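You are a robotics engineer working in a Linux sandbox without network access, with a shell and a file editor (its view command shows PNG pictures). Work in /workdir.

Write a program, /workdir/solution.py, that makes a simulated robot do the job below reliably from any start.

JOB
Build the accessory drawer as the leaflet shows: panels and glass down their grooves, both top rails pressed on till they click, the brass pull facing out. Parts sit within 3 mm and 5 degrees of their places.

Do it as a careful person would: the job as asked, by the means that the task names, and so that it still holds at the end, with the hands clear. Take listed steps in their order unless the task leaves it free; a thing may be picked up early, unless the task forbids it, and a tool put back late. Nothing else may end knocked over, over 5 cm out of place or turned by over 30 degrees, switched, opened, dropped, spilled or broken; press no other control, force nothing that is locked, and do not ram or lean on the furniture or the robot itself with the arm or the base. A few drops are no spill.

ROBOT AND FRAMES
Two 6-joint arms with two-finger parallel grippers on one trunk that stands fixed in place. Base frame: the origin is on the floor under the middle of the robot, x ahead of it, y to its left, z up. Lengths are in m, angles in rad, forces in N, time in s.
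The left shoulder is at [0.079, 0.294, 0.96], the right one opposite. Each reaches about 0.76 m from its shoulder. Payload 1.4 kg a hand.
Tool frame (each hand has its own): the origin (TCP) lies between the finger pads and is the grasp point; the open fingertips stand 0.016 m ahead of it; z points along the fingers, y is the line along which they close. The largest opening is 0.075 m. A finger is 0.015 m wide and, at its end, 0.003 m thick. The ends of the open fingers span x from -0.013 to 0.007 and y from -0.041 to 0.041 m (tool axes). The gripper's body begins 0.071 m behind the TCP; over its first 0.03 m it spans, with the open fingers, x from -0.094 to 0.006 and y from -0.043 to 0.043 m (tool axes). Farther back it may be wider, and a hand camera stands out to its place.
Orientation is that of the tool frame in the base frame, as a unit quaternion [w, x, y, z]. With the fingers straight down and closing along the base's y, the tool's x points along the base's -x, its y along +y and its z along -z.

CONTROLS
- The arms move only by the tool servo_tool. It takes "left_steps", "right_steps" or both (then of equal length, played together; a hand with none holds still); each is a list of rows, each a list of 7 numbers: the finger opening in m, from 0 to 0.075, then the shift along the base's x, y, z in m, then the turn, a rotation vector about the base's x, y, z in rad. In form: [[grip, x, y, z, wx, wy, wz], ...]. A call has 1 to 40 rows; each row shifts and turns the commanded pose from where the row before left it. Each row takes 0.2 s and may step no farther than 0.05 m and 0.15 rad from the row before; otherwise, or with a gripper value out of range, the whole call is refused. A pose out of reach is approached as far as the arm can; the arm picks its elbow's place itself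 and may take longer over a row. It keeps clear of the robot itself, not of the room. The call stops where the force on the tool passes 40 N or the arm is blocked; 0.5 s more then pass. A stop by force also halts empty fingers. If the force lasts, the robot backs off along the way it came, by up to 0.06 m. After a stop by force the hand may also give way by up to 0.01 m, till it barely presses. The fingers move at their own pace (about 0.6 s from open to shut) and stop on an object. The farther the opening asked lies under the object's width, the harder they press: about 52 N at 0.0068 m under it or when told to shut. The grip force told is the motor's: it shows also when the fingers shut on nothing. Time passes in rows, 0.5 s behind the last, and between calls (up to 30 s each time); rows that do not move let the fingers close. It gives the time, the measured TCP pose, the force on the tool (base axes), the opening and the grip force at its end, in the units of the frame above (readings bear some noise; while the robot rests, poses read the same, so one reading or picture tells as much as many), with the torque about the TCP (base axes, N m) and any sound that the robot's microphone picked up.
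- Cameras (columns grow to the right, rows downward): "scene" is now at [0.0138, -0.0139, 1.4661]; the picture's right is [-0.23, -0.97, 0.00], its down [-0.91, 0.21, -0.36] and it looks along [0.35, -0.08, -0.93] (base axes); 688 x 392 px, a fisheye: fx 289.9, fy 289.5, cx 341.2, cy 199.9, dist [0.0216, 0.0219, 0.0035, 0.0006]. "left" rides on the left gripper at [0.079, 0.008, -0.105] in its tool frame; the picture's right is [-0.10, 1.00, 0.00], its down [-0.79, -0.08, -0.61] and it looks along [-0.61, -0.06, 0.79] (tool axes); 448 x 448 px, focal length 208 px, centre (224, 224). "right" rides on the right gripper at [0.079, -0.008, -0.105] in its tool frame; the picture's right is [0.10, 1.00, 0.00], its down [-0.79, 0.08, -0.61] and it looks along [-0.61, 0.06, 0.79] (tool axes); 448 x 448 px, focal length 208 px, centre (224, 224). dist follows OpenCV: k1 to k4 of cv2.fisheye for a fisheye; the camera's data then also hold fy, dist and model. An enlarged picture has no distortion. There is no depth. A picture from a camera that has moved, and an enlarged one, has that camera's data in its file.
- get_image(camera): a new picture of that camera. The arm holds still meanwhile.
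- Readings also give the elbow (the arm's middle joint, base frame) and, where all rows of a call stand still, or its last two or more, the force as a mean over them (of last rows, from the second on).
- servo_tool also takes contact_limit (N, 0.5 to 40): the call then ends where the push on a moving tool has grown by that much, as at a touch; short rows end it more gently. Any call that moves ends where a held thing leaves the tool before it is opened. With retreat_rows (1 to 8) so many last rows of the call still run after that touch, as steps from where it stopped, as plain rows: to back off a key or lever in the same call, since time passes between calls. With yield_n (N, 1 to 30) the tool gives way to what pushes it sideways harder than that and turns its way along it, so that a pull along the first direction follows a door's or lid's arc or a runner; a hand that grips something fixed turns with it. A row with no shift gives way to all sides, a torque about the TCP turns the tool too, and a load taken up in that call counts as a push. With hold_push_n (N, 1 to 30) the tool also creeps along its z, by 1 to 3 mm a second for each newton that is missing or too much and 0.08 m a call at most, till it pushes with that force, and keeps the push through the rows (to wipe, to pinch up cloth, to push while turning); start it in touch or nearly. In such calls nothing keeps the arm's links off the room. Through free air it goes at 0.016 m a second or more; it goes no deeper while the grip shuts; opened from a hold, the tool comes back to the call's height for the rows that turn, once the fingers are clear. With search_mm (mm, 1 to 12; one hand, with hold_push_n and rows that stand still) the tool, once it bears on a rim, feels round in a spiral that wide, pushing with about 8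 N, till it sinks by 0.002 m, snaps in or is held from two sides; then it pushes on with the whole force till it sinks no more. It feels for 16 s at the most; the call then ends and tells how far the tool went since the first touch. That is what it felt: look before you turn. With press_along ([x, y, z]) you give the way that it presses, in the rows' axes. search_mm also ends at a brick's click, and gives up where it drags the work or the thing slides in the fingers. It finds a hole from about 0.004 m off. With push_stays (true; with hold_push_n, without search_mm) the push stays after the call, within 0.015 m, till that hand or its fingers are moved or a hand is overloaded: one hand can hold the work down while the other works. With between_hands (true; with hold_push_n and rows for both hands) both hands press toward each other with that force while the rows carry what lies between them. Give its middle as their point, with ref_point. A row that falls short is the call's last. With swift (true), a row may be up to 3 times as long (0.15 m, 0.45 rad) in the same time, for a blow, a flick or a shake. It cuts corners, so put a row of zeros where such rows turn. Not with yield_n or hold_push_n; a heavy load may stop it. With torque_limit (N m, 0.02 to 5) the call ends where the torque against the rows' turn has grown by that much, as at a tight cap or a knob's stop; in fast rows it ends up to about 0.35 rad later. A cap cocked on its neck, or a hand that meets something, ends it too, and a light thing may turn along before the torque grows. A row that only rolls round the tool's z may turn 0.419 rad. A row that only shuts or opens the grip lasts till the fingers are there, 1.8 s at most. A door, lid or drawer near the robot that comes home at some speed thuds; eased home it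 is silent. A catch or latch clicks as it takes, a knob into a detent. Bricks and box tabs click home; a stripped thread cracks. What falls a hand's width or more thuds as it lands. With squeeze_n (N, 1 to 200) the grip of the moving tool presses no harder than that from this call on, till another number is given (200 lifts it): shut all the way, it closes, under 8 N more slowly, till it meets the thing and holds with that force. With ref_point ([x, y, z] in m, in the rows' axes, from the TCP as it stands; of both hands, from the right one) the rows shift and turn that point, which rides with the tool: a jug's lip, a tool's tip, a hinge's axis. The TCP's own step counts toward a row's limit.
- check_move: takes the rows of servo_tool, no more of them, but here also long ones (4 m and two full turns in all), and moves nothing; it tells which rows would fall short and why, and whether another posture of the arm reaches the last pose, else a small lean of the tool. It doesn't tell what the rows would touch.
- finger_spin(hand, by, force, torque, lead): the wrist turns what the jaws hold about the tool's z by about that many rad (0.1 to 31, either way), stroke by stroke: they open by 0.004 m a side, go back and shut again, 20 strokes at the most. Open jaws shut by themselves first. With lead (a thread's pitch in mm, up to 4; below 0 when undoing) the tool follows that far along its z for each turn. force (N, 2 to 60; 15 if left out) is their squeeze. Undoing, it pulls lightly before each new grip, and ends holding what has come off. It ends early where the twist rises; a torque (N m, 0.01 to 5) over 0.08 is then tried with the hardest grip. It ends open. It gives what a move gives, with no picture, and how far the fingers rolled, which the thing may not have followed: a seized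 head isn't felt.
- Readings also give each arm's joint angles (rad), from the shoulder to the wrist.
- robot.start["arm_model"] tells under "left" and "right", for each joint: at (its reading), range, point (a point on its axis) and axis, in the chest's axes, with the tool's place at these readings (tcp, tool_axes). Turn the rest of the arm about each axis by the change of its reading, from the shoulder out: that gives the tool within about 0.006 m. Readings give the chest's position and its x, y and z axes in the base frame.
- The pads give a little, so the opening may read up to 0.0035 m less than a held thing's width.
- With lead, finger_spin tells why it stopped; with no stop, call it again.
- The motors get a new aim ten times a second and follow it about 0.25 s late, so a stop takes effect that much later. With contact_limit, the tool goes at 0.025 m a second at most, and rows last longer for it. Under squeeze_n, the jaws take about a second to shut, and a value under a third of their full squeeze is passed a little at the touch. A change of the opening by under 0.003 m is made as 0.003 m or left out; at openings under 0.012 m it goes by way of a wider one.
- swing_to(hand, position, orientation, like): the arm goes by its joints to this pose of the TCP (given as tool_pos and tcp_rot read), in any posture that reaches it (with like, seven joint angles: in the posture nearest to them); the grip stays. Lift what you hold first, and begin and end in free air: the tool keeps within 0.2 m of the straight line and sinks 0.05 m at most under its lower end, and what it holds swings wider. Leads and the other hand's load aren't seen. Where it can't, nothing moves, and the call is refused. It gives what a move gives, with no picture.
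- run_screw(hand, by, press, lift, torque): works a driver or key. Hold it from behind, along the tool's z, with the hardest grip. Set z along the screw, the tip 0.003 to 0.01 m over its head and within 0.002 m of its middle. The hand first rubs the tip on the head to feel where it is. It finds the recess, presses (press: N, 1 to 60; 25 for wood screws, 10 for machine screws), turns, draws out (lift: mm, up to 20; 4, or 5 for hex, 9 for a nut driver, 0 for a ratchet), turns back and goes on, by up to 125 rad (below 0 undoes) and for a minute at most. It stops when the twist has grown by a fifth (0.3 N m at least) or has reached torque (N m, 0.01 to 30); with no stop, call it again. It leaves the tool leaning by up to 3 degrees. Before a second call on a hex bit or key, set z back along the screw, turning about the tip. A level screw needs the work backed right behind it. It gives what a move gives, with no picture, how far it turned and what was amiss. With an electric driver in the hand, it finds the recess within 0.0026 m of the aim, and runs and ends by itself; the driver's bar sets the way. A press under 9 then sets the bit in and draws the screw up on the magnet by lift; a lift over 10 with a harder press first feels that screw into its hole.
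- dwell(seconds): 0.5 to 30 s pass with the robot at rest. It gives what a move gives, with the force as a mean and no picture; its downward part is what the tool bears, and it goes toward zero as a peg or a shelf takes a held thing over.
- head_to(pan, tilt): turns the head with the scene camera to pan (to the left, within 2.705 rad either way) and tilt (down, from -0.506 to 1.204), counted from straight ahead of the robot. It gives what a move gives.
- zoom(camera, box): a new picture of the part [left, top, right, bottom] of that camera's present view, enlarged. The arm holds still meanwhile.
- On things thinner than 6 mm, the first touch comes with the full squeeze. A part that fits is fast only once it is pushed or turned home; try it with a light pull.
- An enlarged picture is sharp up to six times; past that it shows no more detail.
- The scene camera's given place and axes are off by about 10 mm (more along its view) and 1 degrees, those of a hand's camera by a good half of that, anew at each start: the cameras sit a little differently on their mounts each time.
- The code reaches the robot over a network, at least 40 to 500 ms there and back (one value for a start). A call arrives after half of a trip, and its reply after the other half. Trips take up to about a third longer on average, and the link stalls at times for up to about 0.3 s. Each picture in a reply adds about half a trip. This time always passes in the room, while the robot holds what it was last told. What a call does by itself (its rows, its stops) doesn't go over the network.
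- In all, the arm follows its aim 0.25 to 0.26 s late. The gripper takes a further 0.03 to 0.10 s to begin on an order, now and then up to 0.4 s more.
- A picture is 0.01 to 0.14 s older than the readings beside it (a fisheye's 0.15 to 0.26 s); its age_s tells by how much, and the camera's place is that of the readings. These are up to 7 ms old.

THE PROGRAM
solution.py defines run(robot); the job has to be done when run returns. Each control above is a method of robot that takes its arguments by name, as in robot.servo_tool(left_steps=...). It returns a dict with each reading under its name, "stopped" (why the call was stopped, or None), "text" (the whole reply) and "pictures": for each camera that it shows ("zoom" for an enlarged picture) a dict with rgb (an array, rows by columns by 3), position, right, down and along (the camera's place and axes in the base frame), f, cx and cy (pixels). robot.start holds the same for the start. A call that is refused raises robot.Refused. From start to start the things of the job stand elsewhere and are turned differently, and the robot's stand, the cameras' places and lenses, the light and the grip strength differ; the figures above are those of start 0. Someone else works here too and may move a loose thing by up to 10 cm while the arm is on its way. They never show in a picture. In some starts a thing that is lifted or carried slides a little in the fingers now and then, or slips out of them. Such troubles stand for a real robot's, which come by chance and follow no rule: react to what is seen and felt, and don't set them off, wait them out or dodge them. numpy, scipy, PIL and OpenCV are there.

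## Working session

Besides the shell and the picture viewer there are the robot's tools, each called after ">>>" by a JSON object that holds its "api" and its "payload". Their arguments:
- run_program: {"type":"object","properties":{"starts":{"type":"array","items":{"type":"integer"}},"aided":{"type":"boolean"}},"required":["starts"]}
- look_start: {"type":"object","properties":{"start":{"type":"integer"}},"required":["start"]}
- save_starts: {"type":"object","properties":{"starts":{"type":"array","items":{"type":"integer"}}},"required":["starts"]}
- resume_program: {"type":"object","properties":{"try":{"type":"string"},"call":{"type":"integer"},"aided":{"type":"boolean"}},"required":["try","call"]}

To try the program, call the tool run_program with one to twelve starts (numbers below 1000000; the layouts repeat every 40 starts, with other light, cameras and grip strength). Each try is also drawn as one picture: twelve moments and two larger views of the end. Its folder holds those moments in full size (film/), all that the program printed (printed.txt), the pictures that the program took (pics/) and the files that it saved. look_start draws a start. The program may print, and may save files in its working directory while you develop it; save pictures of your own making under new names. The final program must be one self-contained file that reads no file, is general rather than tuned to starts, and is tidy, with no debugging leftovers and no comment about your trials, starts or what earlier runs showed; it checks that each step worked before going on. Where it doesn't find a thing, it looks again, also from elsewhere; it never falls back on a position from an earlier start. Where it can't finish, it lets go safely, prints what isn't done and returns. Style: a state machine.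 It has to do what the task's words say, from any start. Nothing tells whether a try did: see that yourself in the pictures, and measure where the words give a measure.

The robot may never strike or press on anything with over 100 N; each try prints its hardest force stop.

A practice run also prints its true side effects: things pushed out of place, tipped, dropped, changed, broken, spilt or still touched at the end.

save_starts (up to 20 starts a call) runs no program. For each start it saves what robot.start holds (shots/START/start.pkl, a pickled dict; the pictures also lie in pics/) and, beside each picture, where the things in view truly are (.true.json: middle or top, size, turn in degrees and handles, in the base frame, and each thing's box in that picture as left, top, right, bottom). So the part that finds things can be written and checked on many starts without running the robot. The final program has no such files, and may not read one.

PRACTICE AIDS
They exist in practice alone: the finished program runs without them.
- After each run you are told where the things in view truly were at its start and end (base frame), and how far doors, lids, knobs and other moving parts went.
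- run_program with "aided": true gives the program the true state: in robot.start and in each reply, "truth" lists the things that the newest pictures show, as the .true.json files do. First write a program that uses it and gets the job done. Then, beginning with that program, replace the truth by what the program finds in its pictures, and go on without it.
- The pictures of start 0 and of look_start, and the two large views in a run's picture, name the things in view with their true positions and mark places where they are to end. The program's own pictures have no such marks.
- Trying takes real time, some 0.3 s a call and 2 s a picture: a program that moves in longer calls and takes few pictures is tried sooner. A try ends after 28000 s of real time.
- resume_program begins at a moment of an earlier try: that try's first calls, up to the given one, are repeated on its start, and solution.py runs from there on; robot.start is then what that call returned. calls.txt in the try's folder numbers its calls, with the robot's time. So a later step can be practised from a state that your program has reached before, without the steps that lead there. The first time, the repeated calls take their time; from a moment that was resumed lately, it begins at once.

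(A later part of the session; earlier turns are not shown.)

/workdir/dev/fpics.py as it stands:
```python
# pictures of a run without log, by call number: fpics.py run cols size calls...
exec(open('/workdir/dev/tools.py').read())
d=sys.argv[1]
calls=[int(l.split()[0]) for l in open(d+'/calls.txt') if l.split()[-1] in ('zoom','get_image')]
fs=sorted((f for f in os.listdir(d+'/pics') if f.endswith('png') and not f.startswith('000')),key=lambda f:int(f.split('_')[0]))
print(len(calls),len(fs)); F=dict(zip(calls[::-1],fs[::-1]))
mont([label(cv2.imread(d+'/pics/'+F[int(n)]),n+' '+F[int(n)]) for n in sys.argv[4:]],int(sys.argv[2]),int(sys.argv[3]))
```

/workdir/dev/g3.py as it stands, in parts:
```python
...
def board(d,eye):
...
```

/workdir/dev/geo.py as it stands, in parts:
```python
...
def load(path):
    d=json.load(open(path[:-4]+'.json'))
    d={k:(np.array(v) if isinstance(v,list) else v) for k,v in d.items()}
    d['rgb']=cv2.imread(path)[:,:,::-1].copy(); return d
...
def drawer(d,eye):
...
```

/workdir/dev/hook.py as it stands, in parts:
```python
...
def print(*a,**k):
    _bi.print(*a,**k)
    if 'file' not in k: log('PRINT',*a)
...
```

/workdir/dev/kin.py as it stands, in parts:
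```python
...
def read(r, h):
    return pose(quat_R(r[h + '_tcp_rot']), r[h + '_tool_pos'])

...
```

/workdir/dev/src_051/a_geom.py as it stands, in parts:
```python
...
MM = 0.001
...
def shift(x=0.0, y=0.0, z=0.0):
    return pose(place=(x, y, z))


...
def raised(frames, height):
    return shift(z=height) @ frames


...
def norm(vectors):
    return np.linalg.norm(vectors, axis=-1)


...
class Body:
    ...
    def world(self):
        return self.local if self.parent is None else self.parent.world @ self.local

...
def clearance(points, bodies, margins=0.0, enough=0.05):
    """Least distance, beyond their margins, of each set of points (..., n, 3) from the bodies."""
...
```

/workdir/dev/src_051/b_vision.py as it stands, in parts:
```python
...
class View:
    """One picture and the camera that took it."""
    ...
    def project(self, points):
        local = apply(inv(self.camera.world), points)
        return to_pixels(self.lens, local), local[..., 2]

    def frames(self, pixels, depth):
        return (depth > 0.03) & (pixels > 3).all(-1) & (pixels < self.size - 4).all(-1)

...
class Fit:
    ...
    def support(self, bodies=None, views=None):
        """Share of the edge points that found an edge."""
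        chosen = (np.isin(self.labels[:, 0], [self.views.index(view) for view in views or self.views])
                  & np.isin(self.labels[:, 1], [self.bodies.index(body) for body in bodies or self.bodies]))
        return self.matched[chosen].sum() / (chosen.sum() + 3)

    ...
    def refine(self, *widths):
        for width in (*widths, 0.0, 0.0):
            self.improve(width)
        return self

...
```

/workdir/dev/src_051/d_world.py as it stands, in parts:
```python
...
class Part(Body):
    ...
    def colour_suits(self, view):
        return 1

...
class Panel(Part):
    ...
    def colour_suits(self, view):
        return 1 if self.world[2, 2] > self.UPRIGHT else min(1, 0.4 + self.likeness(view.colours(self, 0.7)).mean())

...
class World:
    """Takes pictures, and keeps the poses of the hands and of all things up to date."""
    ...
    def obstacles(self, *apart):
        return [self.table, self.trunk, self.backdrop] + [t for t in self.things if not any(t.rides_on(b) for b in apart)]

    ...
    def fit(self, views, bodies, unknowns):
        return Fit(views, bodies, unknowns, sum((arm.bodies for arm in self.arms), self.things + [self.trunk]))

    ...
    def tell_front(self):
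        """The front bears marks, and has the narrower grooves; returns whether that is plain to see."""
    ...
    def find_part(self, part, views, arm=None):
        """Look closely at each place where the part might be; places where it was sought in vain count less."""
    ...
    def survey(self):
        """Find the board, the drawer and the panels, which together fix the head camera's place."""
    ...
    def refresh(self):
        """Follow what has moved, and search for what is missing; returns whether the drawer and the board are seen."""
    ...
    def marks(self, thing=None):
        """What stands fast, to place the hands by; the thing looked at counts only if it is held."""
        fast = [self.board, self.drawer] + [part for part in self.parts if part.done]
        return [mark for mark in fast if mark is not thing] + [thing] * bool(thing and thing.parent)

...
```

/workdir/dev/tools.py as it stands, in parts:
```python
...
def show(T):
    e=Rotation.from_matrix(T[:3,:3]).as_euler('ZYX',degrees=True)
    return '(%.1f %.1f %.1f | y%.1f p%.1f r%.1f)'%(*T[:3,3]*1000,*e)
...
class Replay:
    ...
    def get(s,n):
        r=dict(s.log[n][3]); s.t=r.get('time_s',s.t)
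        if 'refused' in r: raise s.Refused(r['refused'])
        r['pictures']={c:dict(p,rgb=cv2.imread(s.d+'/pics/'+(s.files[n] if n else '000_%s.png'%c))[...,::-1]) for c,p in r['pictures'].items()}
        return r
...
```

View /tmp/a.png

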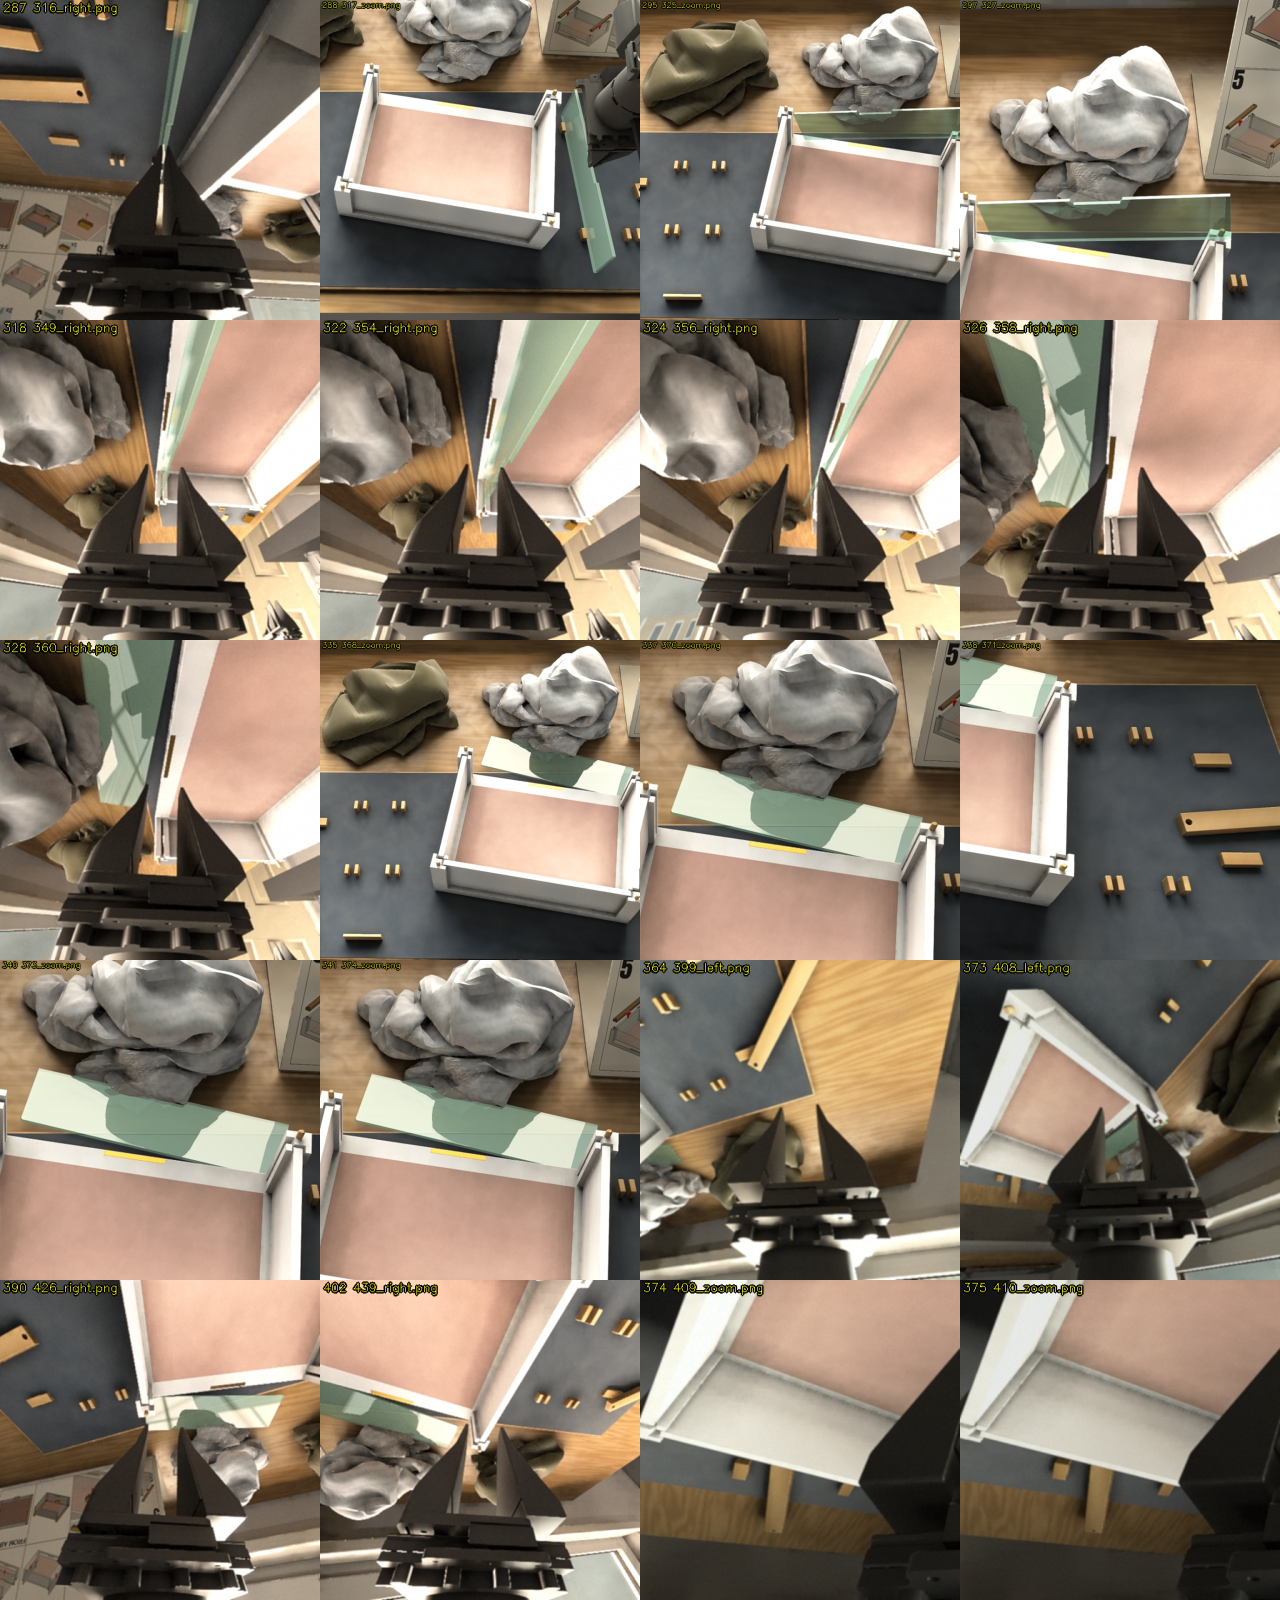

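```bash
cd /workdir && cat src/b_vision.py | sed -n 1,399p
```

```text
# ---------------------------------------------------------------- fitting edge models

def to_pixels(lens, points):
    """Pixel centres of points given in a camera's frame."""
    x, y, z = np.moveaxis(points, -1, 0)
    if lens.get('model') == 'fisheye':
        radius = np.hypot(x, y) + 1e-12
        angle = np.arctan2(radius, z)
        scale = angle * np.polyval([*lens['dist'][::-1], 1], angle ** 2) / radius
    else:
        scale = 1 / np.maximum(z, 1e-3)
    return np.stack([lens['cx'] - 0.5 + lens['f'] * x * scale,
                     lens['cy'] - 0.5 + lens.get('fy', lens['f']) * y * scale], -1)


def told_pose(picture):
    u, _, v = np.linalg.svd(np.c_[picture['right'], picture['down'], picture['along']])
    return pose(u @ v, picture['position'])


def sample(image, pixels):
    pixels = pixels.astype(np.float32)
    return cv2.remap(image, pixels[..., 0], pixels[..., 1], cv2.INTER_LINEAR, borderMode=cv2.BORDER_REPLICATE)


def tinge(colours, tint):
    return np.tanh(colours @ tint / (colours.sum(-1) + 30) / 3)


def ray_hits(eye, points, planes, reach=1.0, shrink=0.3 * MM):
    """Whether the rays from the eye through the points enter a block before `reach`."""
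    hit = np.zeros(len(points), bool)
    rays = (points - eye).T.astype(np.float32)
    for faces in planes:
        rate = faces[:, :3].astype(np.float32) @ rays + np.float32(1e-12)
        at = -(faces[:, :3] @ eye + faces[:, 3] + shrink).astype(np.float32)[:, None] / rate
        enter = np.where(rate < 0, at, 0).max(0)
        hit |= enter < np.minimum(np.where(rate > 0, at, reach).min(0), reach)
    return hit


class View:
    """One picture and the camera that took it."""

    def __init__(self, picture, camera):
        self.lens = picture
        self.camera = camera
        self.image = cv2.GaussianBlur(np.asarray(picture['rgb'], np.float32), (0, 0), 0.8)
        self.size = np.array(self.image.shape[1::-1])
        self.slopes = [cv2.Scharr(self.image, -1, dx, 1 - dx) / 32 for dx in (1, 0)]
        lit = self.image[::3, ::3].max(2) < 250
        self.grain = 0.5 + 2 * np.median(np.r_[norm(self.slopes[0][::3, ::3])[lit], 0.5])

    def project(self, points):
        local = apply(inv(self.camera.world), points)
        return to_pixels(self.lens, local), local[..., 2]

    def frames(self, pixels, depth):
        return (depth > 0.03) & (pixels > 3).all(-1) & (pixels < self.size - 4).all(-1)

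    def blocks_in_sight(self, bodies):
        found = [np.zeros((0, 6, 4))]
        for body in bodies:
            pixels, depth = self.project(body.blocks)
            outside = (pixels < 0).all(1).any(1) | (pixels > self.size).all(1).any(1) | (depth < 0).all(1)
            ground = (body.blocks[..., 2] < BOARD_TOP + MM).all(1)
            found.append(body.planes[~outside & ~ground])
        return np.concatenate(found)

    def shows(self, points, bodies):
        """Which of the points are in the picture and not hidden by the bodies."""
        seen = self.frames(*self.project(points))
        seen[seen] = ~ray_hits(self.camera.world[:3, 3], points[seen], self.blocks_in_sight(bodies))
        return seen

    def edge_points(self, body, scenery, step, most):
        """Visible points on a body's edges: place, pixel, normal in the picture."""
        frame = body.world
        points = apply(frame, body.shape.points)
        pixels, depth = self.project(points)
        along = self.project(points + body.shape.tangents @ frame[:3, :3].T * MM)[0] - pixels
        density = np.minimum(norm(along) / step, 1) * self.frames(pixels, depth)
        keep = body.shape.rank < density * min(1, 2 * most / (density.sum() + 1))
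        keep[keep] = self.shows(points[keep], [b for b in scenery if b is not body and not b.shape.clear] + [body])
        along = along[keep] / norm(along[keep])[:, None]
        return points[keep], pixels[keep], along[:, ::-1] * [-1, 1]

    def edges_near(self, body, pixels, normals, reach, count):
        """Offsets along each normal at which the picture has an edge, and how well each suits."""
        steps = np.arange(-np.ceil(reach.max()) - 3, np.ceil(reach.max()) + 4)
        tangents = normals[:, ::-1] * [1, -1]
        line = pixels[:, None] + normals[:, None] * steps[:, None]
        gx, gy = (sum(sample(slope, line + k * tangents[:, None]) for k in (-2, 0, 2)) / 3 for slope in self.slopes)
        nx, ny = normals.T.astype(np.float32)[..., None, None]
        across, lengthwise = norm(gx * nx + gy * ny), norm(gx * ny - gy * nx)[:, 3:-3]
        before, peak, after = across[:, 2:-4], across[:, 3:-3], across[:, 4:-2]
        weight = peak ** 2 / (peak ** 2 + self.grain ** 2 + 6 * lengthwise ** 2)
        weight *= (peak >= before) & (peak > after) & (weight > 0.3) & (abs(steps[3:-3]) <= reach[:, None])
        if body.shape.tint is not None:
            colour = sample(self.image, line)
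            tint = colour @ body.shape.tint / (colour.sum(2) + 30)
            inward = self.covers(body, pixels + 3 * normals) * 1.0 - self.covers(body, pixels - 3 * normals)
            suits = 0.65 + 0.55 * np.tanh((tint[:, 6:] - tint[:, :-6]) * inward[:, None])
            weight = weight * np.maximum(suits, 0.1 if body.shape.clear else 0.55)
        offset = steps[3:-3] + 0.5 * (before - after) / np.minimum(before - 2 * peak + after, -1e-3)
        best = np.argsort(-weight, 1)[:, :count]
        return np.take_along_axis(offset, best, 1), np.take_along_axis(weight, best, 1)

    @cached_property
    def nearest_edges(self):
        """A list of edge pixels; and for eight directions and every pixel, which of them is the nearest that faces that way."""
        gx, gy = self.slopes
        doubled = (gx * gx - gy * gy + 2j * gx * gy).sum(2)
        way = 20 * np.sqrt(doubled)
        edges = cv2.Canny(way.real.astype(np.int16), way.imag.astype(np.int16), 25 * self.grain, 50 * self.grain, L2gradient=True) > 0
        facing = np.angle(cv2.blur(doubled.real, (3, 3)) + 1j * cv2.blur(doubled.imag, (3, 3)))
        pixels, maps = np.complex64([1e4]), np.zeros((8, *edges.shape), np.int32)
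        for k in range(8):
            mask = edges & (np.cos(facing - np.float32(k * np.pi / 4)) > 0.8)
            labels = cv2.distanceTransformWithLabels(np.uint8(~mask), cv2.DIST_L2, 5, labelType=cv2.DIST_LABEL_PIXEL)[1]
            labels[[0, -1]] = labels[:, [0, -1]] = 0
            maps[k] = np.where(labels, labels + len(pixels) - 1, 0)
            pixels = np.r_[pixels, np.complex64(np.argwhere(mask) @ [1j, 1])]
        return pixels, maps

    def to_edge(self, spots, facing):
        """The way from each spot to the nearest edge that faces as given; pixels are complex numbers here."""
        x, y = (np.clip(part + 0.5, 0, size - 1).astype(int) for part, size in zip((spots.real, spots.imag), self.size))
        pixels, maps = self.nearest_edges
        return pixels[maps[facing, y, x]] - spots

    def colours(self, body, scale):
        """What the picture shows along the body's ribs, if these are drawn in toward its middle."""
        return sample(self.image, self.project(apply(body.world, scale * body.shape.hull[None]))[0])

    def covers(self, body, pixels):
        lens, frame = self.lens, self.camera.world
        rays = np.c_[(pixels + 0.5 - [lens['cx'], lens['cy']]) / lens['f'], np.ones(len(pixels))]
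        return ray_hits(frame[:3, 3], apply(frame, rays), body.planes, 5.0, 0.0)


class Fit:
    """Moves uncertain poses until the edges of the bodies lie on those in the views.

    A guess is a change of all unknown poses, counted in their standard deviations.
    """
    TRUST = 0.15

    def __init__(self, views, bodies, unknowns, scenery):
        self.views, self.bodies, self.unknowns, self.scenery = views, bodies, unknowns, scenery
        self.roots = [np.linalg.cholesky(u.prior_cov) for u in unknowns]
        self.size = 6 * len(unknowns)
        self.random = np.random.default_rng(0)
        self.labels = np.zeros((0, 2), int)
        self.matched = np.zeros(0)

    @property
    def moved(self):
        return np.concatenate([np.linalg.solve(root, to_twist(inv(u.prior) @ u.local))
                               for u, root in zip(self.unknowns, self.roots)])

    def move(self, guess):
        for unknown, root, own in zip(self.unknowns, self.roots, guess.reshape(-1, 6)):
            unknown.local = unknown.prior @ from_twist(root @ own)

    def support(self, bodies=None, views=None):
        """Share of the edge points that found an edge."""
        chosen = (np.isin(self.labels[:, 0], [self.views.index(view) for view in views or self.views])
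                  & np.isin(self.labels[:, 1], [self.bodies.index(body) for body in bodies or self.bodies]))
        return self.matched[chosen].sum() / (chosen.sum() + 3)

    def merit(self):
        return self.support() - 0.001 * (self.moved ** 2).sum()

    def refine(self, *widths):
        for width in (*widths, 0.0, 0.0):
            self.improve(width)
        return self

    def search(self, enough=0.9):
        """Settle on the nearest good fit; if it leaves much unexplained, try farther ones."""
        merit, best = self.refine(1.0, 0.25).merit(), self.moved
        if merit > enough:
            return self
        self.move(np.zeros(self.size))
        for width in (1.0, 0.5, 0.5):
            before = merit
            for guess in self.leaps(width):
                self.move(guess)
                if self.refine(0.25, 0.08).merit() > merit:
                    merit, best = self.merit(), self.moved
            self.move(best)
            if merit > enough or (width < 1 and merit < before + 0.02):
                break
        return self.refine()

    def slope(self, view, body, points, directions):
        """How far the points go along these directions in the picture for each part of a guess."""
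        frame = view.camera.world
        local = apply(inv(frame), points)
        zoom = view.lens['f'] / local[:, 2]
        rate = np.c_[directions, -(directions * local[:, :2]).sum(1) / local[:, 2]] * zoom[:, None] @ frame[:3, :3].T
        columns = []
        for unknown, root in zip(self.unknowns, self.roots):
            sign = body.rides_on(unknown) * 1.0 - view.camera.rides_on(unknown)
            pull = rate @ unknown.world[:3, :3]
            columns.append(sign * np.c_[np.cross(apply(inv(unknown.world), points), pull), pull] @ root)
        return np.hstack(columns), np.hypot(0.7, 0.2 * MM * zoom)

    def gather(self, step, most, columns_of):
        """For all edge points: their slope across the edge, their slack, and the given columns."""
        found = {}
        for (v, view), (b, body) in product(enumerate(self.views), enumerate(self.bodies)):
            points, pixels, normals = view.edge_points(body, self.scenery, step, most)
            if len(points):
                slope, slack = self.slope(view, body, points, normals)
                found[v, b] = (slope, slack, *columns_of(view, body, points, pixels, normals, norm(slope), slack))
        self.labels = np.repeat(list(found), [len(rows[0]) for rows in found.values()], 0).reshape(-1, 2)
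        self.matched = np.zeros(len(self.labels))
        return [np.concatenate(column).astype(np.float32) for column in zip(*found.values())]

    def scatter(self, count):
        return self.random.normal(size=(count, self.size)) * self.random.uniform(0.4, 1.5, (count, 1))

    def pulled(self, guesses, slope, grip, miss):
        """The guesses after one step toward edges that hold each point with `grip` and lie `miss` away."""
        exact = slope.astype(float)
        products = (exact[:, :, None] * exact[:, None]).reshape(len(slope), -1)
        stiffness = self.TRUST * (grip @ products).reshape(-1, self.size, self.size) + np.eye(self.size)
        force = self.TRUST * (grip * miss) @ exact - guesses
        return guesses + np.linalg.solve(stiffness, force[..., None])[..., 0], stiffness

    def best_of(self, guesses, scores, count):
        return guesses[np.argsort((guesses ** 2).sum(1) - 4 * self.TRUST * scores)[:count]]

    def improve(self, width):
        """Look for edges across the model's edges, `width` standard deviations wide, and move onto them."""
        def columns_of(view, body, points, pixels, normals, sway, slack):
            return view.edges_near(body, pixels, normals, np.minimum(3 * width * sway + 4 * slack, 150), 6 if width else 2)

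        columns = self.gather(*((7, 150) if width else (4, 400)), columns_of)
        if not columns:
            return
        slope, slack, offset, weight = columns
        offset, weight = offset.T[:, None].copy(), weight.T[:, None].copy()
        start = self.moved

        def closeness(guesses, blur, rows=slice(None)):
            scale = np.hypot(slack[rows], np.float32(blur * width) * norm(slope[rows]))
            miss = offset[..., rows] - (guesses - start).astype(np.float32) @ slope[rows].T
            return 1 / (1 + (miss / scale) ** 2), miss, scale

        def scores(guesses, blur, stride=1):
            rows = slice(None, None, stride)
            return (weight[..., rows] * closeness(guesses, blur, rows)[0]).max(0).sum(1) * stride

        guesses = start[None]
        if width:
            tries = start + width * self.scatter(3000)
            guesses = np.vstack([guesses, self.best_of(tries, scores(tries, 0.15, len(slope) // 200 + 1), 60)])
        for blur, count in ((0.2, 61), (0.15, 61), (0.1, 40), (0.07, 24), (0.05, 16), (0.03, 12), (0.02, 8), (0.01, 1)):
            close, miss, scale = closeness(guesses, blur)
            grip = weight * (close / scale) ** 2 + 1e-12
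            guesses, stiffness = self.pulled(guesses, slope, grip.sum(0), (grip * miss).sum(0) / grip.sum(0))
            guesses = self.best_of(guesses, scores(guesses, blur), count)
        self.matched = ((abs(closeness(guesses, 0)[1]) < 1.6 * slack) & (weight > 0.15)).any(0)[0]
        self.move(guesses[0])
        cov = inv(stiffness[0])
        for k, (unknown, root) in enumerate(zip(self.unknowns, self.roots)):
            unknown.cov = root @ cov[6 * k:6 * k + 6, 6 * k:6 * k + 6] @ root.T

    def leaps(self, width):
        """A few unlike guesses, from all that the doubts allow, that bring the model near edges of its own direction."""
        def columns_of(view, body, points, pixels, normals, sway, slack):
            ways = [self.slope(view, body, points, np.tile(axis, (len(points), 1)))[0] for axis in np.eye(2)]
            return pixels, normals, np.stack(ways, 1)

        start = self.moved
        columns = self.gather(9, 110 // len(self.views), columns_of)
        if not columns:
            return []
        slope, slack, pixels, normals, ways = columns
        facing = np.round(np.arctan2(normals[:, 1], normals[:, 0]) * 8 / np.pi).astype(int) % 8
        shares = [self.labels[:, 0] == v for v in range(len(self.views))]
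        pixels, normals = pixels @ np.complex64([1, 1j]), normals @ np.complex64([1, -1j])
        ways = ways.reshape(-1, self.size).T

        def closeness(guesses, blur):
            spots = pixels + ((guesses - start).astype(np.float32) @ ways).view(np.complex64)
            gaps = np.hstack([view.to_edge(spots[:, own], facing[own]) for view, own in zip(self.views, shares)])
            scale = np.hypot(1.5 * slack, np.float32(blur * width) * norm(slope))
            return 1 / (1 + (gaps.real ** 2 + gaps.imag ** 2) / scale ** 2), gaps, scale

        def best(guesses, blur, count):
            scores = np.concatenate([closeness(some, blur)[0].sum(1) for some in np.array_split(guesses, 8)])
            return self.best_of(guesses, 4 * scores, count)

        def unlike(guesses, count):
            shifts, kept = guesses @ (slope / slack[:, None]).T, []
            while len(guesses) and len(kept) < count:
                kept.append(guesses[0])
                far = ((shifts - shifts[0]) ** 2).mean(1) > 9
                guesses, shifts = guesses[far], shifts[far]
            return np.array(kept)

        leaders, tries = start[None], start + width * self.scatter(6000)
        for _ in range(3):
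            guesses = best(tries, 0.15, 200)
            for blur in (0.3, 0.2, 0.2, 0.15, 0.1, 0.1, 0.05):
                close, gaps, scale = closeness(guesses, blur)
                guesses = self.pulled(guesses, slope, 4 * (close / scale) ** 2, (gaps * normals).real)[0]
            leaders = unlike(best(np.vstack([leaders, guesses]), 0.0, None), 10)
            tries = np.repeat(leaders, 200, 0) + 0.5 * width * self.scatter(200 * len(leaders))
        return leaders[:3]


class Plan:
    """Pictures laid onto a level plane, to search a whole area for an outline."""

    def __init__(self, views, height, area, cell):
        self.xs, self.ys = (np.arange(low, high, cell) for low, high in area)
        self.cell, self.height = cell, height
        grid = np.stack(np.meshgrid(self.xs, self.ys, [height], indexing='ij'), -1)[:, :, 0]
        self.colour = np.zeros(grid.shape, np.float32)
        self.slopes = np.zeros((2, *grid.shape), np.float32)
        inside = np.full(grid.shape[:2], 3.0)
        for view in views:
            pixels, depth = view.project(grid)
            blur = max(0.3, 0.4 * cell * view.lens['f'] / np.median(depth))
            colour = sample(cv2.GaussianBlur(view.image, (0, 0), blur), pixels)
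            border = np.minimum(pixels, view.size - pixels).min(2)
            better = (border > inside) & (depth > 0)
            inside[better], self.colour[better] = border[better], colour[better]
            for axis in (0, 1):
                self.slopes[axis][better] = cv2.Scharr(np.log(colour + 20), -1, axis, 1 - axis)[better] / 32

    def blank(self, eye, blocks):
        """Wipe out what the eye sees of these blocks."""
        mask = np.zeros(self.colour.shape[:2], np.uint8)
        for corners in blocks:
            shadow = eye + (corners - eye) * (self.height - eye[2]) / (corners[:, 2:] - eye[2])
            cells = (shadow[:, 1::-1] - [self.ys[0], self.xs[0]]) / self.cell
            cv2.fillConvexPoly(mask, cv2.convexHull(np.round(cells).astype(np.int32)), 1)
        self.slopes[:, cv2.dilate(mask, np.ones((3, 3), np.uint8)) > 0] = 0

    def blank_unchanged(self, earlier):
        """Wipe out what looks as it did on an earlier plan."""
        change = cv2.blur(np.log((self.colour + 20) / (earlier.colour + 20)), (3, 3))
        changed = norm(change - np.median(change, (0, 1))) > 0.15
        self.slopes[:, cv2.dilate(np.uint8(changed), np.ones((5, 5), np.uint8)) == 0] = 0

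    def edge_maps(self, tint):
        """For sixteen outward directions, how much each cell looks like such a border."""
        maps = []
        for angle in np.arange(16) * np.pi / 8:
            across = self.slopes[0] * np.cos(angle) + self.slopes[1] * np.sin(angle)
            lengthwise = norm(self.slopes[1] * np.cos(angle) - self.slopes[0] * np.sin(angle))
            edge = norm(across) ** 2 / (norm(across) ** 2 + 0.07 ** 2 + 6 * lengthwise ** 2)
            edge *= 0.75 - 0.25 * np.tanh(across @ tint)
            maps.append(cv2.GaussianBlur(edge.astype(np.float32), (0, 0), 0.7))
        return maps

    def hole_map(self):
        """How much each cell looks like a small dark spot, or lies near one."""
        light = np.log(self.colour[..., 0] + 20)
        ring = np.round(5 * MM / self.cell * np.array([rot_z(a)[:2, 0] for a in np.arange(8) * np.pi / 4]))
        depth = np.min([np.roll(light, step, (0, 1)) for step in ring.astype(int)], 0) - light
        depth *= self.slopes.any((0, 3))
        return cv2.GaussianBlur(cv2.dilate(np.clip(3 * depth, 0, 1), np.ones((3, 3))), (0, 0), 1)

    def find(self, half, tint, yaws, count, cue=0, spots=()):
        """Best places (x, y, yaw) of a rectangle whose sides show and end at its corners, with the cue at these spots."""
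        probes = [(np.array([x, y, 0]), None, 5) for x, y in spots]
        for side, (depth, span) in enumerate([half, half[::-1]] * 2):
            turn, weight = rot_z(side * np.pi / 2), np.sqrt(span)
            inner = np.linspace(-0.85, 0.85, int(1.5 * weight) + 1) * span
            probes += [(turn @ [depth, at, 0], 4 * side, weight / len(inner)) for at in inner]
            probes += [(turn @ [depth, s * (span + beyond), 0], 4 * side, -weight / 10)
                       for s in (-1, 1) for beyond in (10, 20)]
        pad = int((np.hypot(*half) + 30) * MM / self.cell)
        maps = [np.pad(m, pad) for m in self.edge_maps(tint) + [cue * self.slopes.any((0, 3))]]
        rows, columns = self.colour.shape[:2]
        best, best_yaw = np.zeros((2, rows, columns), np.float32)
        for yaw in yaws:
            score, turn = np.zeros((rows, columns), np.float32), rot_z(yaw) * MM / self.cell
            for point, facing, weight in probes:
                i, j = np.round((turn @ point)[:2]).astype(int) + pad
                layer = maps[-1 if facing is None else (facing + round(yaw * 8 / np.pi)) % 16]
                score += np.float32(weight) * layer[i:i + rows, j:j + columns]
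            best_yaw[score > best] = yaw
            best = np.maximum(best, score)
        places = []
        for _ in range(count):
            i, j = np.unravel_index(best.argmax(), best.shape)
            places.append((self.xs[i], self.ys[j], best_yaw[i, j]))
            cv2.circle(best, (int(j), int(i)), int(min(20, half[0] / 2) * MM / self.cell), 0, -1)
        return places
```

```bash
cd /workdir && grep -n "^def \|^class " src/a_geom.py | tr '\n' ';' | cut -c1-3000; echo; sed -n '/^def backdrop_shape/,/^$/p;/^def table_shape/,/^$/p;/^def trunk_shape/,/^$/p;/^def glass_shape/,/^$/p;/^def board_shape/,/^$/p;/^def clearance/,/^$/p;/^def pull_shape/,/^$/p' src/a_geom.py; cat runs/052_start409/pics/368_zoom.json; echo; head -12 runs/052_start409/calls.txt | tr '\n' ';'
```

```text
25:def rot(vector):;29:def rot_x(angle):;33:def rot_y(angle):;37:def rot_z(angle):;41:def rotvec(matrix):;45:def pose(turn=np.eye(3), place=(0, 0, 0)):;52:def shift(x=0.0, y=0.0, z=0.0):;56:def spot(x, y, z, yaw=0):;61:def raised(frames, height):;65:def drawn_back(tools, distance, along_fingers):;69:def flat_pose(x, y, yaw, z=BOARD_TOP):;73:def inv(frame):;77:def from_twist(twist):;81:def to_twist(frame):;85:def twist_map(frame):;92:def between(start, end, share):;96:def apply(frame, points):;100:def yaw_of(frame):;104:def near(one, other, degrees, millimetres):;109:def norm(vectors):;113:def spread(degrees, millimetres):;119:def tool_turn(yaw, lean):;126:def rectangle(x0, x1, y0, y1, z):;130:def block(x0, x1, y0, y1, z0, z1):;134:def chain(points):;138:def loop(points):;142:def prism_lines(near, far):;146:def block_lines(corners):;150:def points_along(lines, step):;162:class Shape:;190:def post_parts(groove):;208:def drawer_shape():;219:def board_shape():;229:def table_shape():;233:def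 trunk_shape():;237:def backdrop_shape():;242:def panel_shape(half):;250:def glass_shape():;258:def rail_shape():;268:def pull_shape():;277:def finger_shape(side):;285:def palm_shape():;293:class Body:;338:def clearance(points, bodies, margins=0.0, enough=0.05):;

def board_shape():
    fittings = [block(-278, -222, -138, -134, 0, 16)]
    for x, half, places in ((215, 2, (-90, 90)), (280, 4, (-90, 90)), (-215, 4, (-30, 90)), (-280, 4, (-30, 90))):
        fittings += [block(x + s * (half + 0.8), x + s * (half + 6.6), y - 7.8, y + 7.8, 0, RACK_TOP)
                     for y in places for s in (-1, 1)]
    fittings += [block(x - 19.8, x + 19.8, y - 6.8, y + 6.8, 0, 8) for x in (-355, 355) for y in (-60, 60)]
    lines = loop(rectangle(-437.5, 437.5, -167.5, 167.5, 0.2)) + [line for b in fittings for line in block_lines(b)]
    return Shape([block(-440, 440, -170, 170, -8, 0)] + fittings, lines, coarse=50)

def table_shape():
    return Shape([block(140, 1200, -1200, 1200, 600, 740)], coarse=500)

def trunk_shape():
    return Shape([block(-200, 150, -430, 430, 600, 872), block(-100, 70, -80, 80, 872, 1130)], coarse=500)

def backdrop_shape():
    """The clothes and the leaflet behind the board."""
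    return Shape([block(-500, 500, 195, 600, -8, 87), block(190, 700, 225, 600, -8, 260)], coarse=500)

def glass_shape():
    top, notch = PANEL_HALF, PANEL_HALF - NOTCH
    outline = [(-133, -top), (133, -top), (133, top), (27.5, top),
               (24.5, notch), (-24.5, notch), (-27.5, top), (-133, top)]
    blocks = [block(-133, 133, -2, 2, -top, notch)] + [block(27.5 * s, 133 * s, -2, 2, 0, top) for s in (-1, 1)]
    return Shape(blocks, prism_lines(*([(x, y, z) for x, z in outline] for y in (-2, 2))), GREEN, clear=True)

def pull_shape():
    outline = [(-12.4, -4.7), (-12.25, 8.75), (12.25, 8.75), (12.4, -9), (10.9, -9), (9.2, -6.6), (9.2, 5.4),
               (4.6, 5.4), (4.6, -6.6), (2.9, -9), (1.2, -9), (1.2, 5.4), (-9.5, 5.4), (-9.5, -4.7)]
    near, far = ([(x, y, z) for y, z in outline] for x in (-24, 24))
    blocks = [block(-24, 24, y0, y1, z, 9) for y0, y1, z in (
        (-12.5, 12.5, 5.4), (-12.5, -9.5, -4.7), (1.2, 4.6, -6.6), (9.2, 12.5, -6.6), (1.2, 2.9, -9), (10.9, 12.5, -9))]
    return Shape(blocks, loop(near) + loop(far) + list(zip(near[:4], far[:4])), AMBER)

def clearance(points, bodies, margins=0.0, enough=0.05):
    """Least distance, beyond their margins, of each set of points (..., n, 3) from the bodies."""
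    flat = points.reshape(-1, 3).astype(np.float32)
    least = np.full(len(flat), enough, np.float32)
    for body in bodies:
        box = body.box
        close = np.flatnonzero(((flat > box.min(0) - enough) & (flat < box.max(0) + enough)).all(1))
        if len(close):
            spots = flat[close].T
            found = least[close]
            for planes in body.planes.astype(np.float32):
                found = np.minimum(found, (planes[:, :3] @ spots + planes[:, 3:]).max(0))
            least[close] = found
    return (least.reshape(points.shape[:-1]) - margins).min(-1)

{"position": [0.0271, -0.0001, 1.4755], "right": [-0.001, -1.0, 0.0], "down": [-0.8724, 0.0009, -0.4888], "along": [0.4888, -0.0005, -0.8724], "f": 1065.0, "cx": 317.7, "cy": 395.5, "age_s": 0.174}
1 0.3 s zoom;2 4.8 s servo_tool;3 4.9 s zoom;4 8.8 s servo_tool;5 10.1 s head_to;6 10.2 s zoom;7 10.3 s zoom;8 10.4 s zoom;9 13.5 s zoom;10 13.8 s zoom;11 14.1 s zoom;12 14.4 s zoom;
```

```bash
cd /workdir && cat > dev/fworld.py <<'EOF'
# offline world from a final-build run (no log): pictures are picked among those the run took
exec(open('/workdir/dev/tools.py').read())
class FRun:
    def __init__(s,d):
        s.d=d; L=[l.split() for l in open(d+'/calls.txt')]
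        s.kind={int(l[0]):l[-1] for l in L}
        calls=[int(l[0]) for l in L if l[-1] in ('zoom','get_image')]
        fs=sorted((f for f in os.listdir(d+'/pics') if f.endswith('png') and not f.startswith('000')),key=lambda f:int(f.split('_')[0]))
        s.F=dict(zip(calls[::-1],fs[::-1]))
        class O: start=pickle.load(open('/workdir/shots/%d/start.pkl'%(int(d.split('start')[1])%40),'rb'))
        s.w=World(O); s.w.arms=[]
    def pic(s,n):
        p=json.load(open(s.d+'/pics/'+s.F[n][:-3]+'json')); p['rgb']=cv2.imread(s.d+'/pics/'+s.F[n])[...,::-1]; return p
    def at(s,n):
        w=s.w; pics=[]
        while s.kind.get(n)=='zoom' and len(pics)<22: pics.append(s.pic(n)); n+=1
        views=[View(p,w.head) for p in pics]
        def cv(points,arm=None):
            def sc(v):
                px,dp=v.project(points); return v.frames(px,dp).mean()*3+np.ptp(px,axis=0).max()/v.size[0]-norm(px.mean(0)/v.size-0.5)
            return max(views,key=sc)
        w.close_view=cv; w.overview=lambda: views[:3]
        return views[:3]
    def done(s,k):
        w=s.w
        for p,seat in list(zip(w.parts,(0,0,1,0,0,1,0)))[:k]: p.parent,p.local,p.done,p.found=w.drawer,p.seats[seat],True,True
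EOF
cat > /tmp/t409.py <<'EOF'
exec(open('/workdir/dev/fworld.py').read())
R=FRun('runs/052_start409'); w=R.w
R.at(6); print(w.survey(), w.tell_front(), show(w.board.world), show(w.drawer.world))
R.done(3); v0=R.at(271); print(w.refresh(), show(w.drawer.world))
p=w.glass
class T: origin=shift(9)
p.failures=[T]
p.local=raised(w.drawer.world@p.seats[0]@shift(0.01,-0.02),0)
rp=w.resting_pose; bp=w.best_pose
def g(part,fr,db,vs):
    r=rp(part,fr,db,vs); s=w.fit(vs,[part],[part]).refine().support() if 0 else 0
    print('  %.2f'%r,'fit %.2f'%last[0],'colour %.2f'%part.colour_suits(vs[0]),show(part.world),'clear %.1f'%(clearance(part.hull,w.obstacles(part))/MM),'backdrop %.1f'%(clearance(part.hull,[w.backdrop])/MM),'marks %.1f'%(clearance(part.hull,[w.table]+w.marks())/MM)); return r
last=[0]
def b(*a):
    last[0]=bp(*a); return last[0]
w.resting_pose=g; w.best_pose=b
views=R.at(334); print(w.find_part(p,views), show(p.world))
pickle.dump([w.head.local,w.board.local,w.drawer.local],open('/tmp/w409.pkl','wb'))
EOF
export OMP_NUM_THREADS=1; python /tmp/t409.py
```

```text
True True (369.8 -94.2 748.0 | y-90.3 p0.0 r0.0) (393.2 -112.9 748.0 | y79.4 p0.0 r0.0)
True (392.6 -113.0 748.0 | y79.8 p0.0 r0.0)
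  0.67 fit 0.67 colour 1.00 (515.1 -130.5 799.2 | y73.5 p0.6 r9.4) clear 0.2 backdrop 4.7 marks 0.2
  0.06 fit 0.06 colour 1.00 (370.2 -308.4 783.6 | y-0.5 p-0.0 r0.2) clear -0.0 backdrop 50.0 marks -0.0
  0.16 fit 0.16 colour 1.00 (368.1 -297.8 783.1 | y-0.3 p-0.2 r-4.7) clear -0.9 backdrop 50.0 marks -0.9
  0.40 fit 0.81 colour 0.82 (532.2 -157.7 769.3 | y73.5 p0.4 r93.6) clear -28.7 backdrop -28.7 marks -2.5
  0.53 fit 0.65 colour 0.82 (514.6 -132.5 800.6 | y62.9 p15.0 r96.6) clear -29.1 backdrop -29.1 marks -0.6
  0.34 fit 0.40 colour 0.83 (509.9 -225.6 772.9 | y73.4 p0.5 r93.7) clear -17.2 backdrop -17.2 marks -1.0
  0.41 fit 0.48 colour 0.86 (489.7 -164.3 827.2 | y41.9 p37.1 r79.1) clear -20.8 backdrop -20.8 marks -0.9
  0.22 fit 0.44 colour 0.80 (507.4 -231.2 778.2 | y74.4 p-0.6 r86.9) clear -12.8 backdrop -12.8 marks -1.0
  0.38 fit 0.44 colour 0.86 (480.5 -196.0 822.7 | y52.1 p27.8 r92.0) clear -16.5 backdrop -16.5 marks 5.0
  0.40 fit 0.81 colour 0.82 (532.2 -157.7 769.2 | y73.5 p0.4 r93.6) clear -28.7 backdrop -28.7 marks -2.5
  0.54 fit 0.65 colour 0.82 (514.7 -132.5 800.5 | y62.9 p15.0 r96.6) clear -29.0 backdrop -29.0 marks -0.5
  0.49 fit 0.65 colour 0.75 (240.2 -93.9 764.6 | y79.5 p0.5 r-110.7) clear 1.1 backdrop 50.0 marks 1.1
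  0.32 fit 0.64 colour 0.72 (224.8 -97.2 808.6 | y-87.2 p13.2 r-75.8) clear -2.4 backdrop 50.0 marks -2.4
  0.26 fit 0.52 colour 0.76 (214.0 -379.5 772.1 | y89.4 p-0.1 r-49.3) clear -1.0 backdrop 50.0 marks -1.0
  0.33 fit 0.66 colour 0.74 (213.5 -338.7 833.8 | y-90.0 p2.3 r-89.8) clear 7.5 backdrop 50.0 marks 7.5
True (515.1 -130.5 799.2 | y73.5 p0.6 r9.4)
```

```bash
cd /workdir && cat runs/052_start401/calls.txt | awk '$NF!="zoom"{printf "%s:%s ", $1,substr($NF,1,3)}' | fold -w 200; echo; ls runs/052_start401/film; cat dev/mk; cat dev/drop.py dev/drop2.py
```

```text
2:ser 4:ser 5:hea 29:ser 30:get 32:ser 33:ser 34:get 36:ser 37:ser 38:get 40:ser 41:get 43:ser 44:ser 45:ser 46:ser 47:ser 64:ser 65:get 67:ser 68:get 70:ser 71:ser 72:get 74:ser 75:get 77:ser 78:ser 
79:get 82:ser 83:ser 84:get 87:ser 88:ser 89:ser 90:ser 91:ser 92:ser 109:ser 110:get 111:ser 112:ser 113:get 114:ser 115:get 116:ser 117:ser 118:ser 120:ser 121:ser 123:ser 124:ser 126:ser 127:ser 12
9:ser 130:ser 132:ser 133:ser 135:ser 136:ser 137:ser 138:ser 139:ser 156:ser 157:get 158:ser 159:ser 160:get 161:ser 162:get 163:ser 164:ser 165:get 167:ser 168:get 170:che 171:ser 172:get 176:ser 18
0:ser 184:ser 188:ser 192:ser 196:ser 197:ser 198:ser 202:ser 203:ser 219:ser 220:get 221:ser 222:ser 223:get 224:ser 225:get 226:ser 227:ser 228:get 230:ser 231:get 233:che 234:ser 235:get 239:ser 24
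3:ser 247:ser 251:ser 252:ser 256:ser 257:ser 272:ser 273:get 274:ser 275:ser 276:get 277:ser 278:get 279:ser 280:ser 281:get 283:ser 284:get 286:che 287:ser 288:get 292:ser 296:ser 300:ser 304:ser 30
8:ser 309:ser 310:ser 314:ser 315:ser 329:ser 330:get 331:ser 332:ser 333:get 334:ser 335:get 336:ser 337:ser 338:get 340:ser 341:get 343:che 344:ser 345:get 349:ser 353:ser 357:ser 361:ser 365:ser 36
6:ser 367:ser 371:ser 372:ser 385:ser 386:get 387:ser 388:ser 389:get 390:ser 391:get 392:ser 393:ser 394:get 396:ser 397:get 399:che 400:ser 401:get 405:ser 409:ser 413:ser 417:ser 421:ser 422:ser 42
3:ser 424:ser 428:ser 429:ser 441:ser 442:get 443:ser 444:ser 445:get 446:ser 447:get 448:ser 449:ser 450:get 452:ser 453:get 455:che 456:ser 457:get 461:ser 465:ser 469:ser 473:ser 477:ser 481:ser 48
5:ser 486:ser 487:ser 488:ser 492:ser 493:ser 504:ser 505:get 507:ser 508:get 510:ser 511:get 513:ser 514:ser 515:get 517:ser 518:get 520:ser 521:ser 522:get 525:ser 526:get 529:ser 530:ser 531:ser 53
2:ser 533:ser 544:ser 545:get 547:ser 548:get 550:ser 551:get 553:ser 554:get 556:ser 557:ser 558:get 560:ser 561:get 563:ser 564:get 566:ser 567:ser 568:get 571:ser 572:get 575:che 576:ser 577:get 58
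3:get 597:get 603:ser 609:get 615:ser 621:get 627:ser 633:get 639:ser 645:get 651:ser 657:get 663:ser 664:ser 665:ser 671:get 677:ser 678:ser 679:ser 680:ser 692:ser 693:get 695:ser 696:ser 697:get 69
9:ser 700:get 702:ser 703:get 705:ser 706:get 708:ser 709:ser 710:ser 711:ser 722:ser 723:get 724:ser 725:ser 726:get 727:ser 728:get 729:ser 730:ser 731:ser 733:ser 734:ser 736:ser 737:ser 739:ser 74
0:ser 742:ser 743:ser 744:ser 745:ser 756:ser 757:get 758:ser 759:ser 760:get 761:ser 762:get 763:ser 764:ser 765:ser 767:ser 768:ser 769:ser 770:ser 
00_0s.png
01_24s.png
02_122s.png
03_212s.png
04_282s.png
05_363s.png
06_479s.png
07_593s.png
08_739s.png
09_920s.png
10_1203s.png
11_1420s.png
#!/bin/sh
cd /workdir; cat src/*.py dev/rec.py dev/hook.py $@ > solution.py; python3 -m pyflakes solution.py 2>/dev/null; python3 -c "import runpy; runpy.run_path('solution.py')"
# practice only: open the fingers on one panel over its rack; end when that panel is in its place
_carry=Job.carry; _plan=Job.plan; _st={}
def carry(j):
    t=j.task; a=t.arm; p=t.thing; w=j.world
    rng=_st.setdefault('rng',np.random.default_rng(int(j.robot.start['pictures']['scene']['rgb'].sum())))
    k=_st.setdefault('k',rng.choice([1,1,1,1,3,3,3]))
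    if p is w.parts[k] and t.base is w.drawer and 'did' not in _st:
        _st['did']=p
        j.mover.straight(a,shift(rng.uniform(-.015,.015),rng.choice([-1,1])*rng.uniform(.004,.012),rng.uniform(.03,.08))@a.hand.world)
        j.mover.set_grip(a,0.03); raise Trouble('TEST let go of '+p.name)
    return _carry(j)
def plan(j):
    for p in j.world.parts:
        if p.fallen: _st.setdefault('did',p)
    if 'did' in _st and _st['did'].done: return None
    return _plan(j)
Job.carry=carry; Job.plan=plan
# practice only: open the fingers on one part over the drawer; end when that part is in its place
_watch=Job.watch; _plan=Job.plan; _st={}
def watch(j):
    t=j.task; a=t.arm; p=t.thing; w=j.world
    rng=_st.setdefault('rng',np.random.default_rng(int(j.robot.start['pictures']['scene']['rgb'].sum())))
    k=_st.setdefault('k',rng.choice([1,2,2,3,3,3,4,4,5]))
    if p is w.parts[k] and t.base is w.drawer and 'did' not in _st:
        _st['did']=p
        for _ in range(200):
            c=apply(w.drawer.world,np.array([[rng.uniform(-.15,.15),rng.uniform(-.12,.1),0]]))[0]
            now=p.world; goal=pose(rot_z(rng.uniform(-.8,.8))@now[:3,:3],(c[0],c[1],now[2,3]+.01))
            tool=goal@inv(p.local)
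            if a.strain(tool)<3: break
        j.mover.travel(a,tool)
        log('DROP',p.name,show(inv(w.drawer.world)@p.world))
        j.mover.set_grip(a,0.045); raise Trouble('TEST let go of '+p.name)
    return _watch(j)
def plan(j):
    if 'did' in _st and _st['did'].done: return None
    return _plan(j)
Job.watch=watch; Job.plan=plan
```

View /workdir/runs/052_start401/film.png

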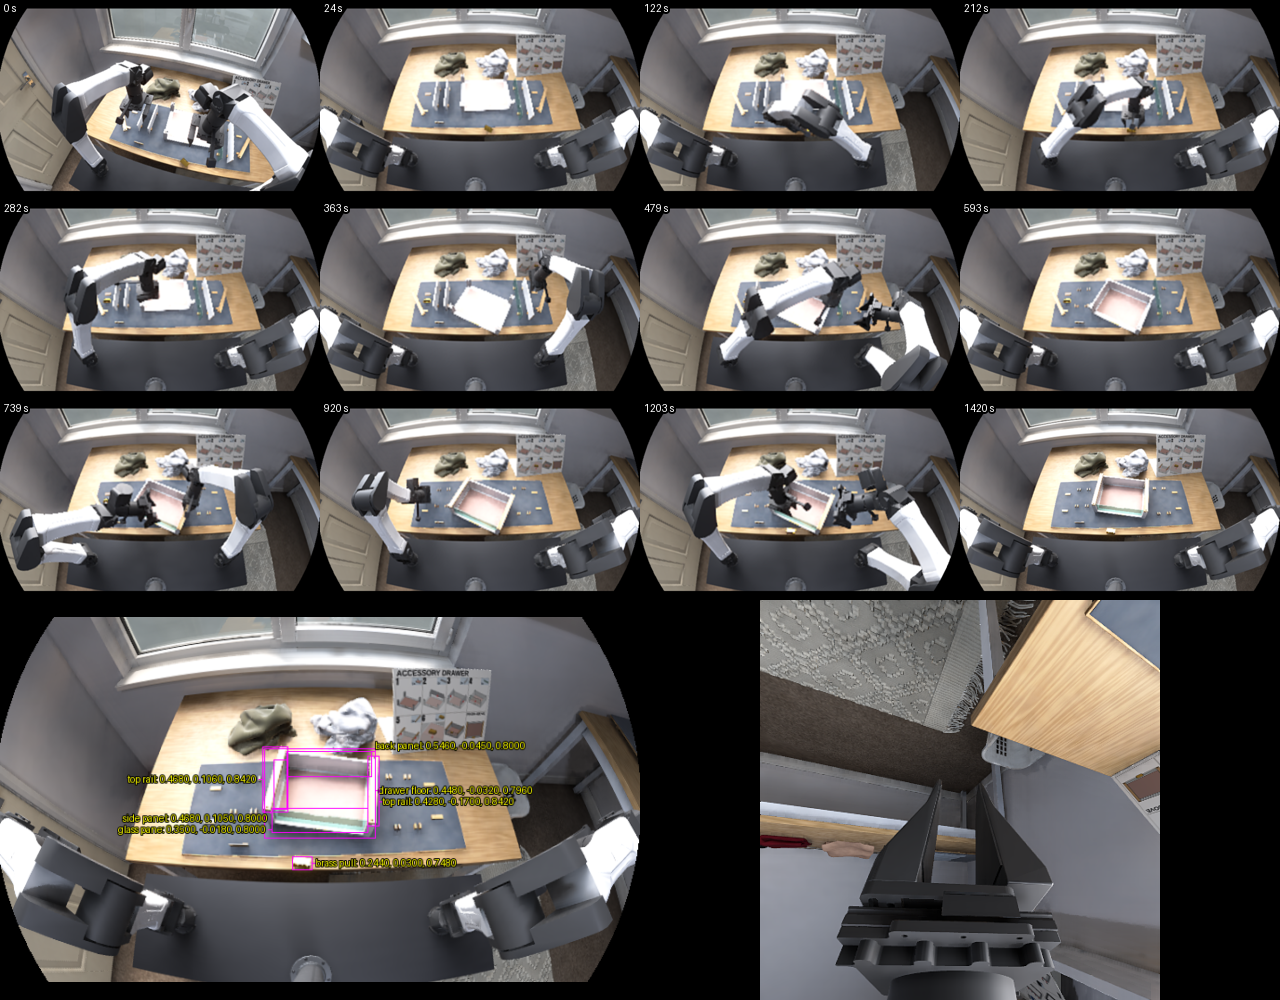

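```bash
cd /workdir && export OMP_NUM_THREADS=1 && python dev/fpics.py runs/052_start401 5 256 569 573 578 579 580 581 604 606 616 618 628 630 640 642 652 654 658 659 660 661 666 667 668 669 672 674 684 693 694 698 701 704 707 715 716
```

```text
551 551
```

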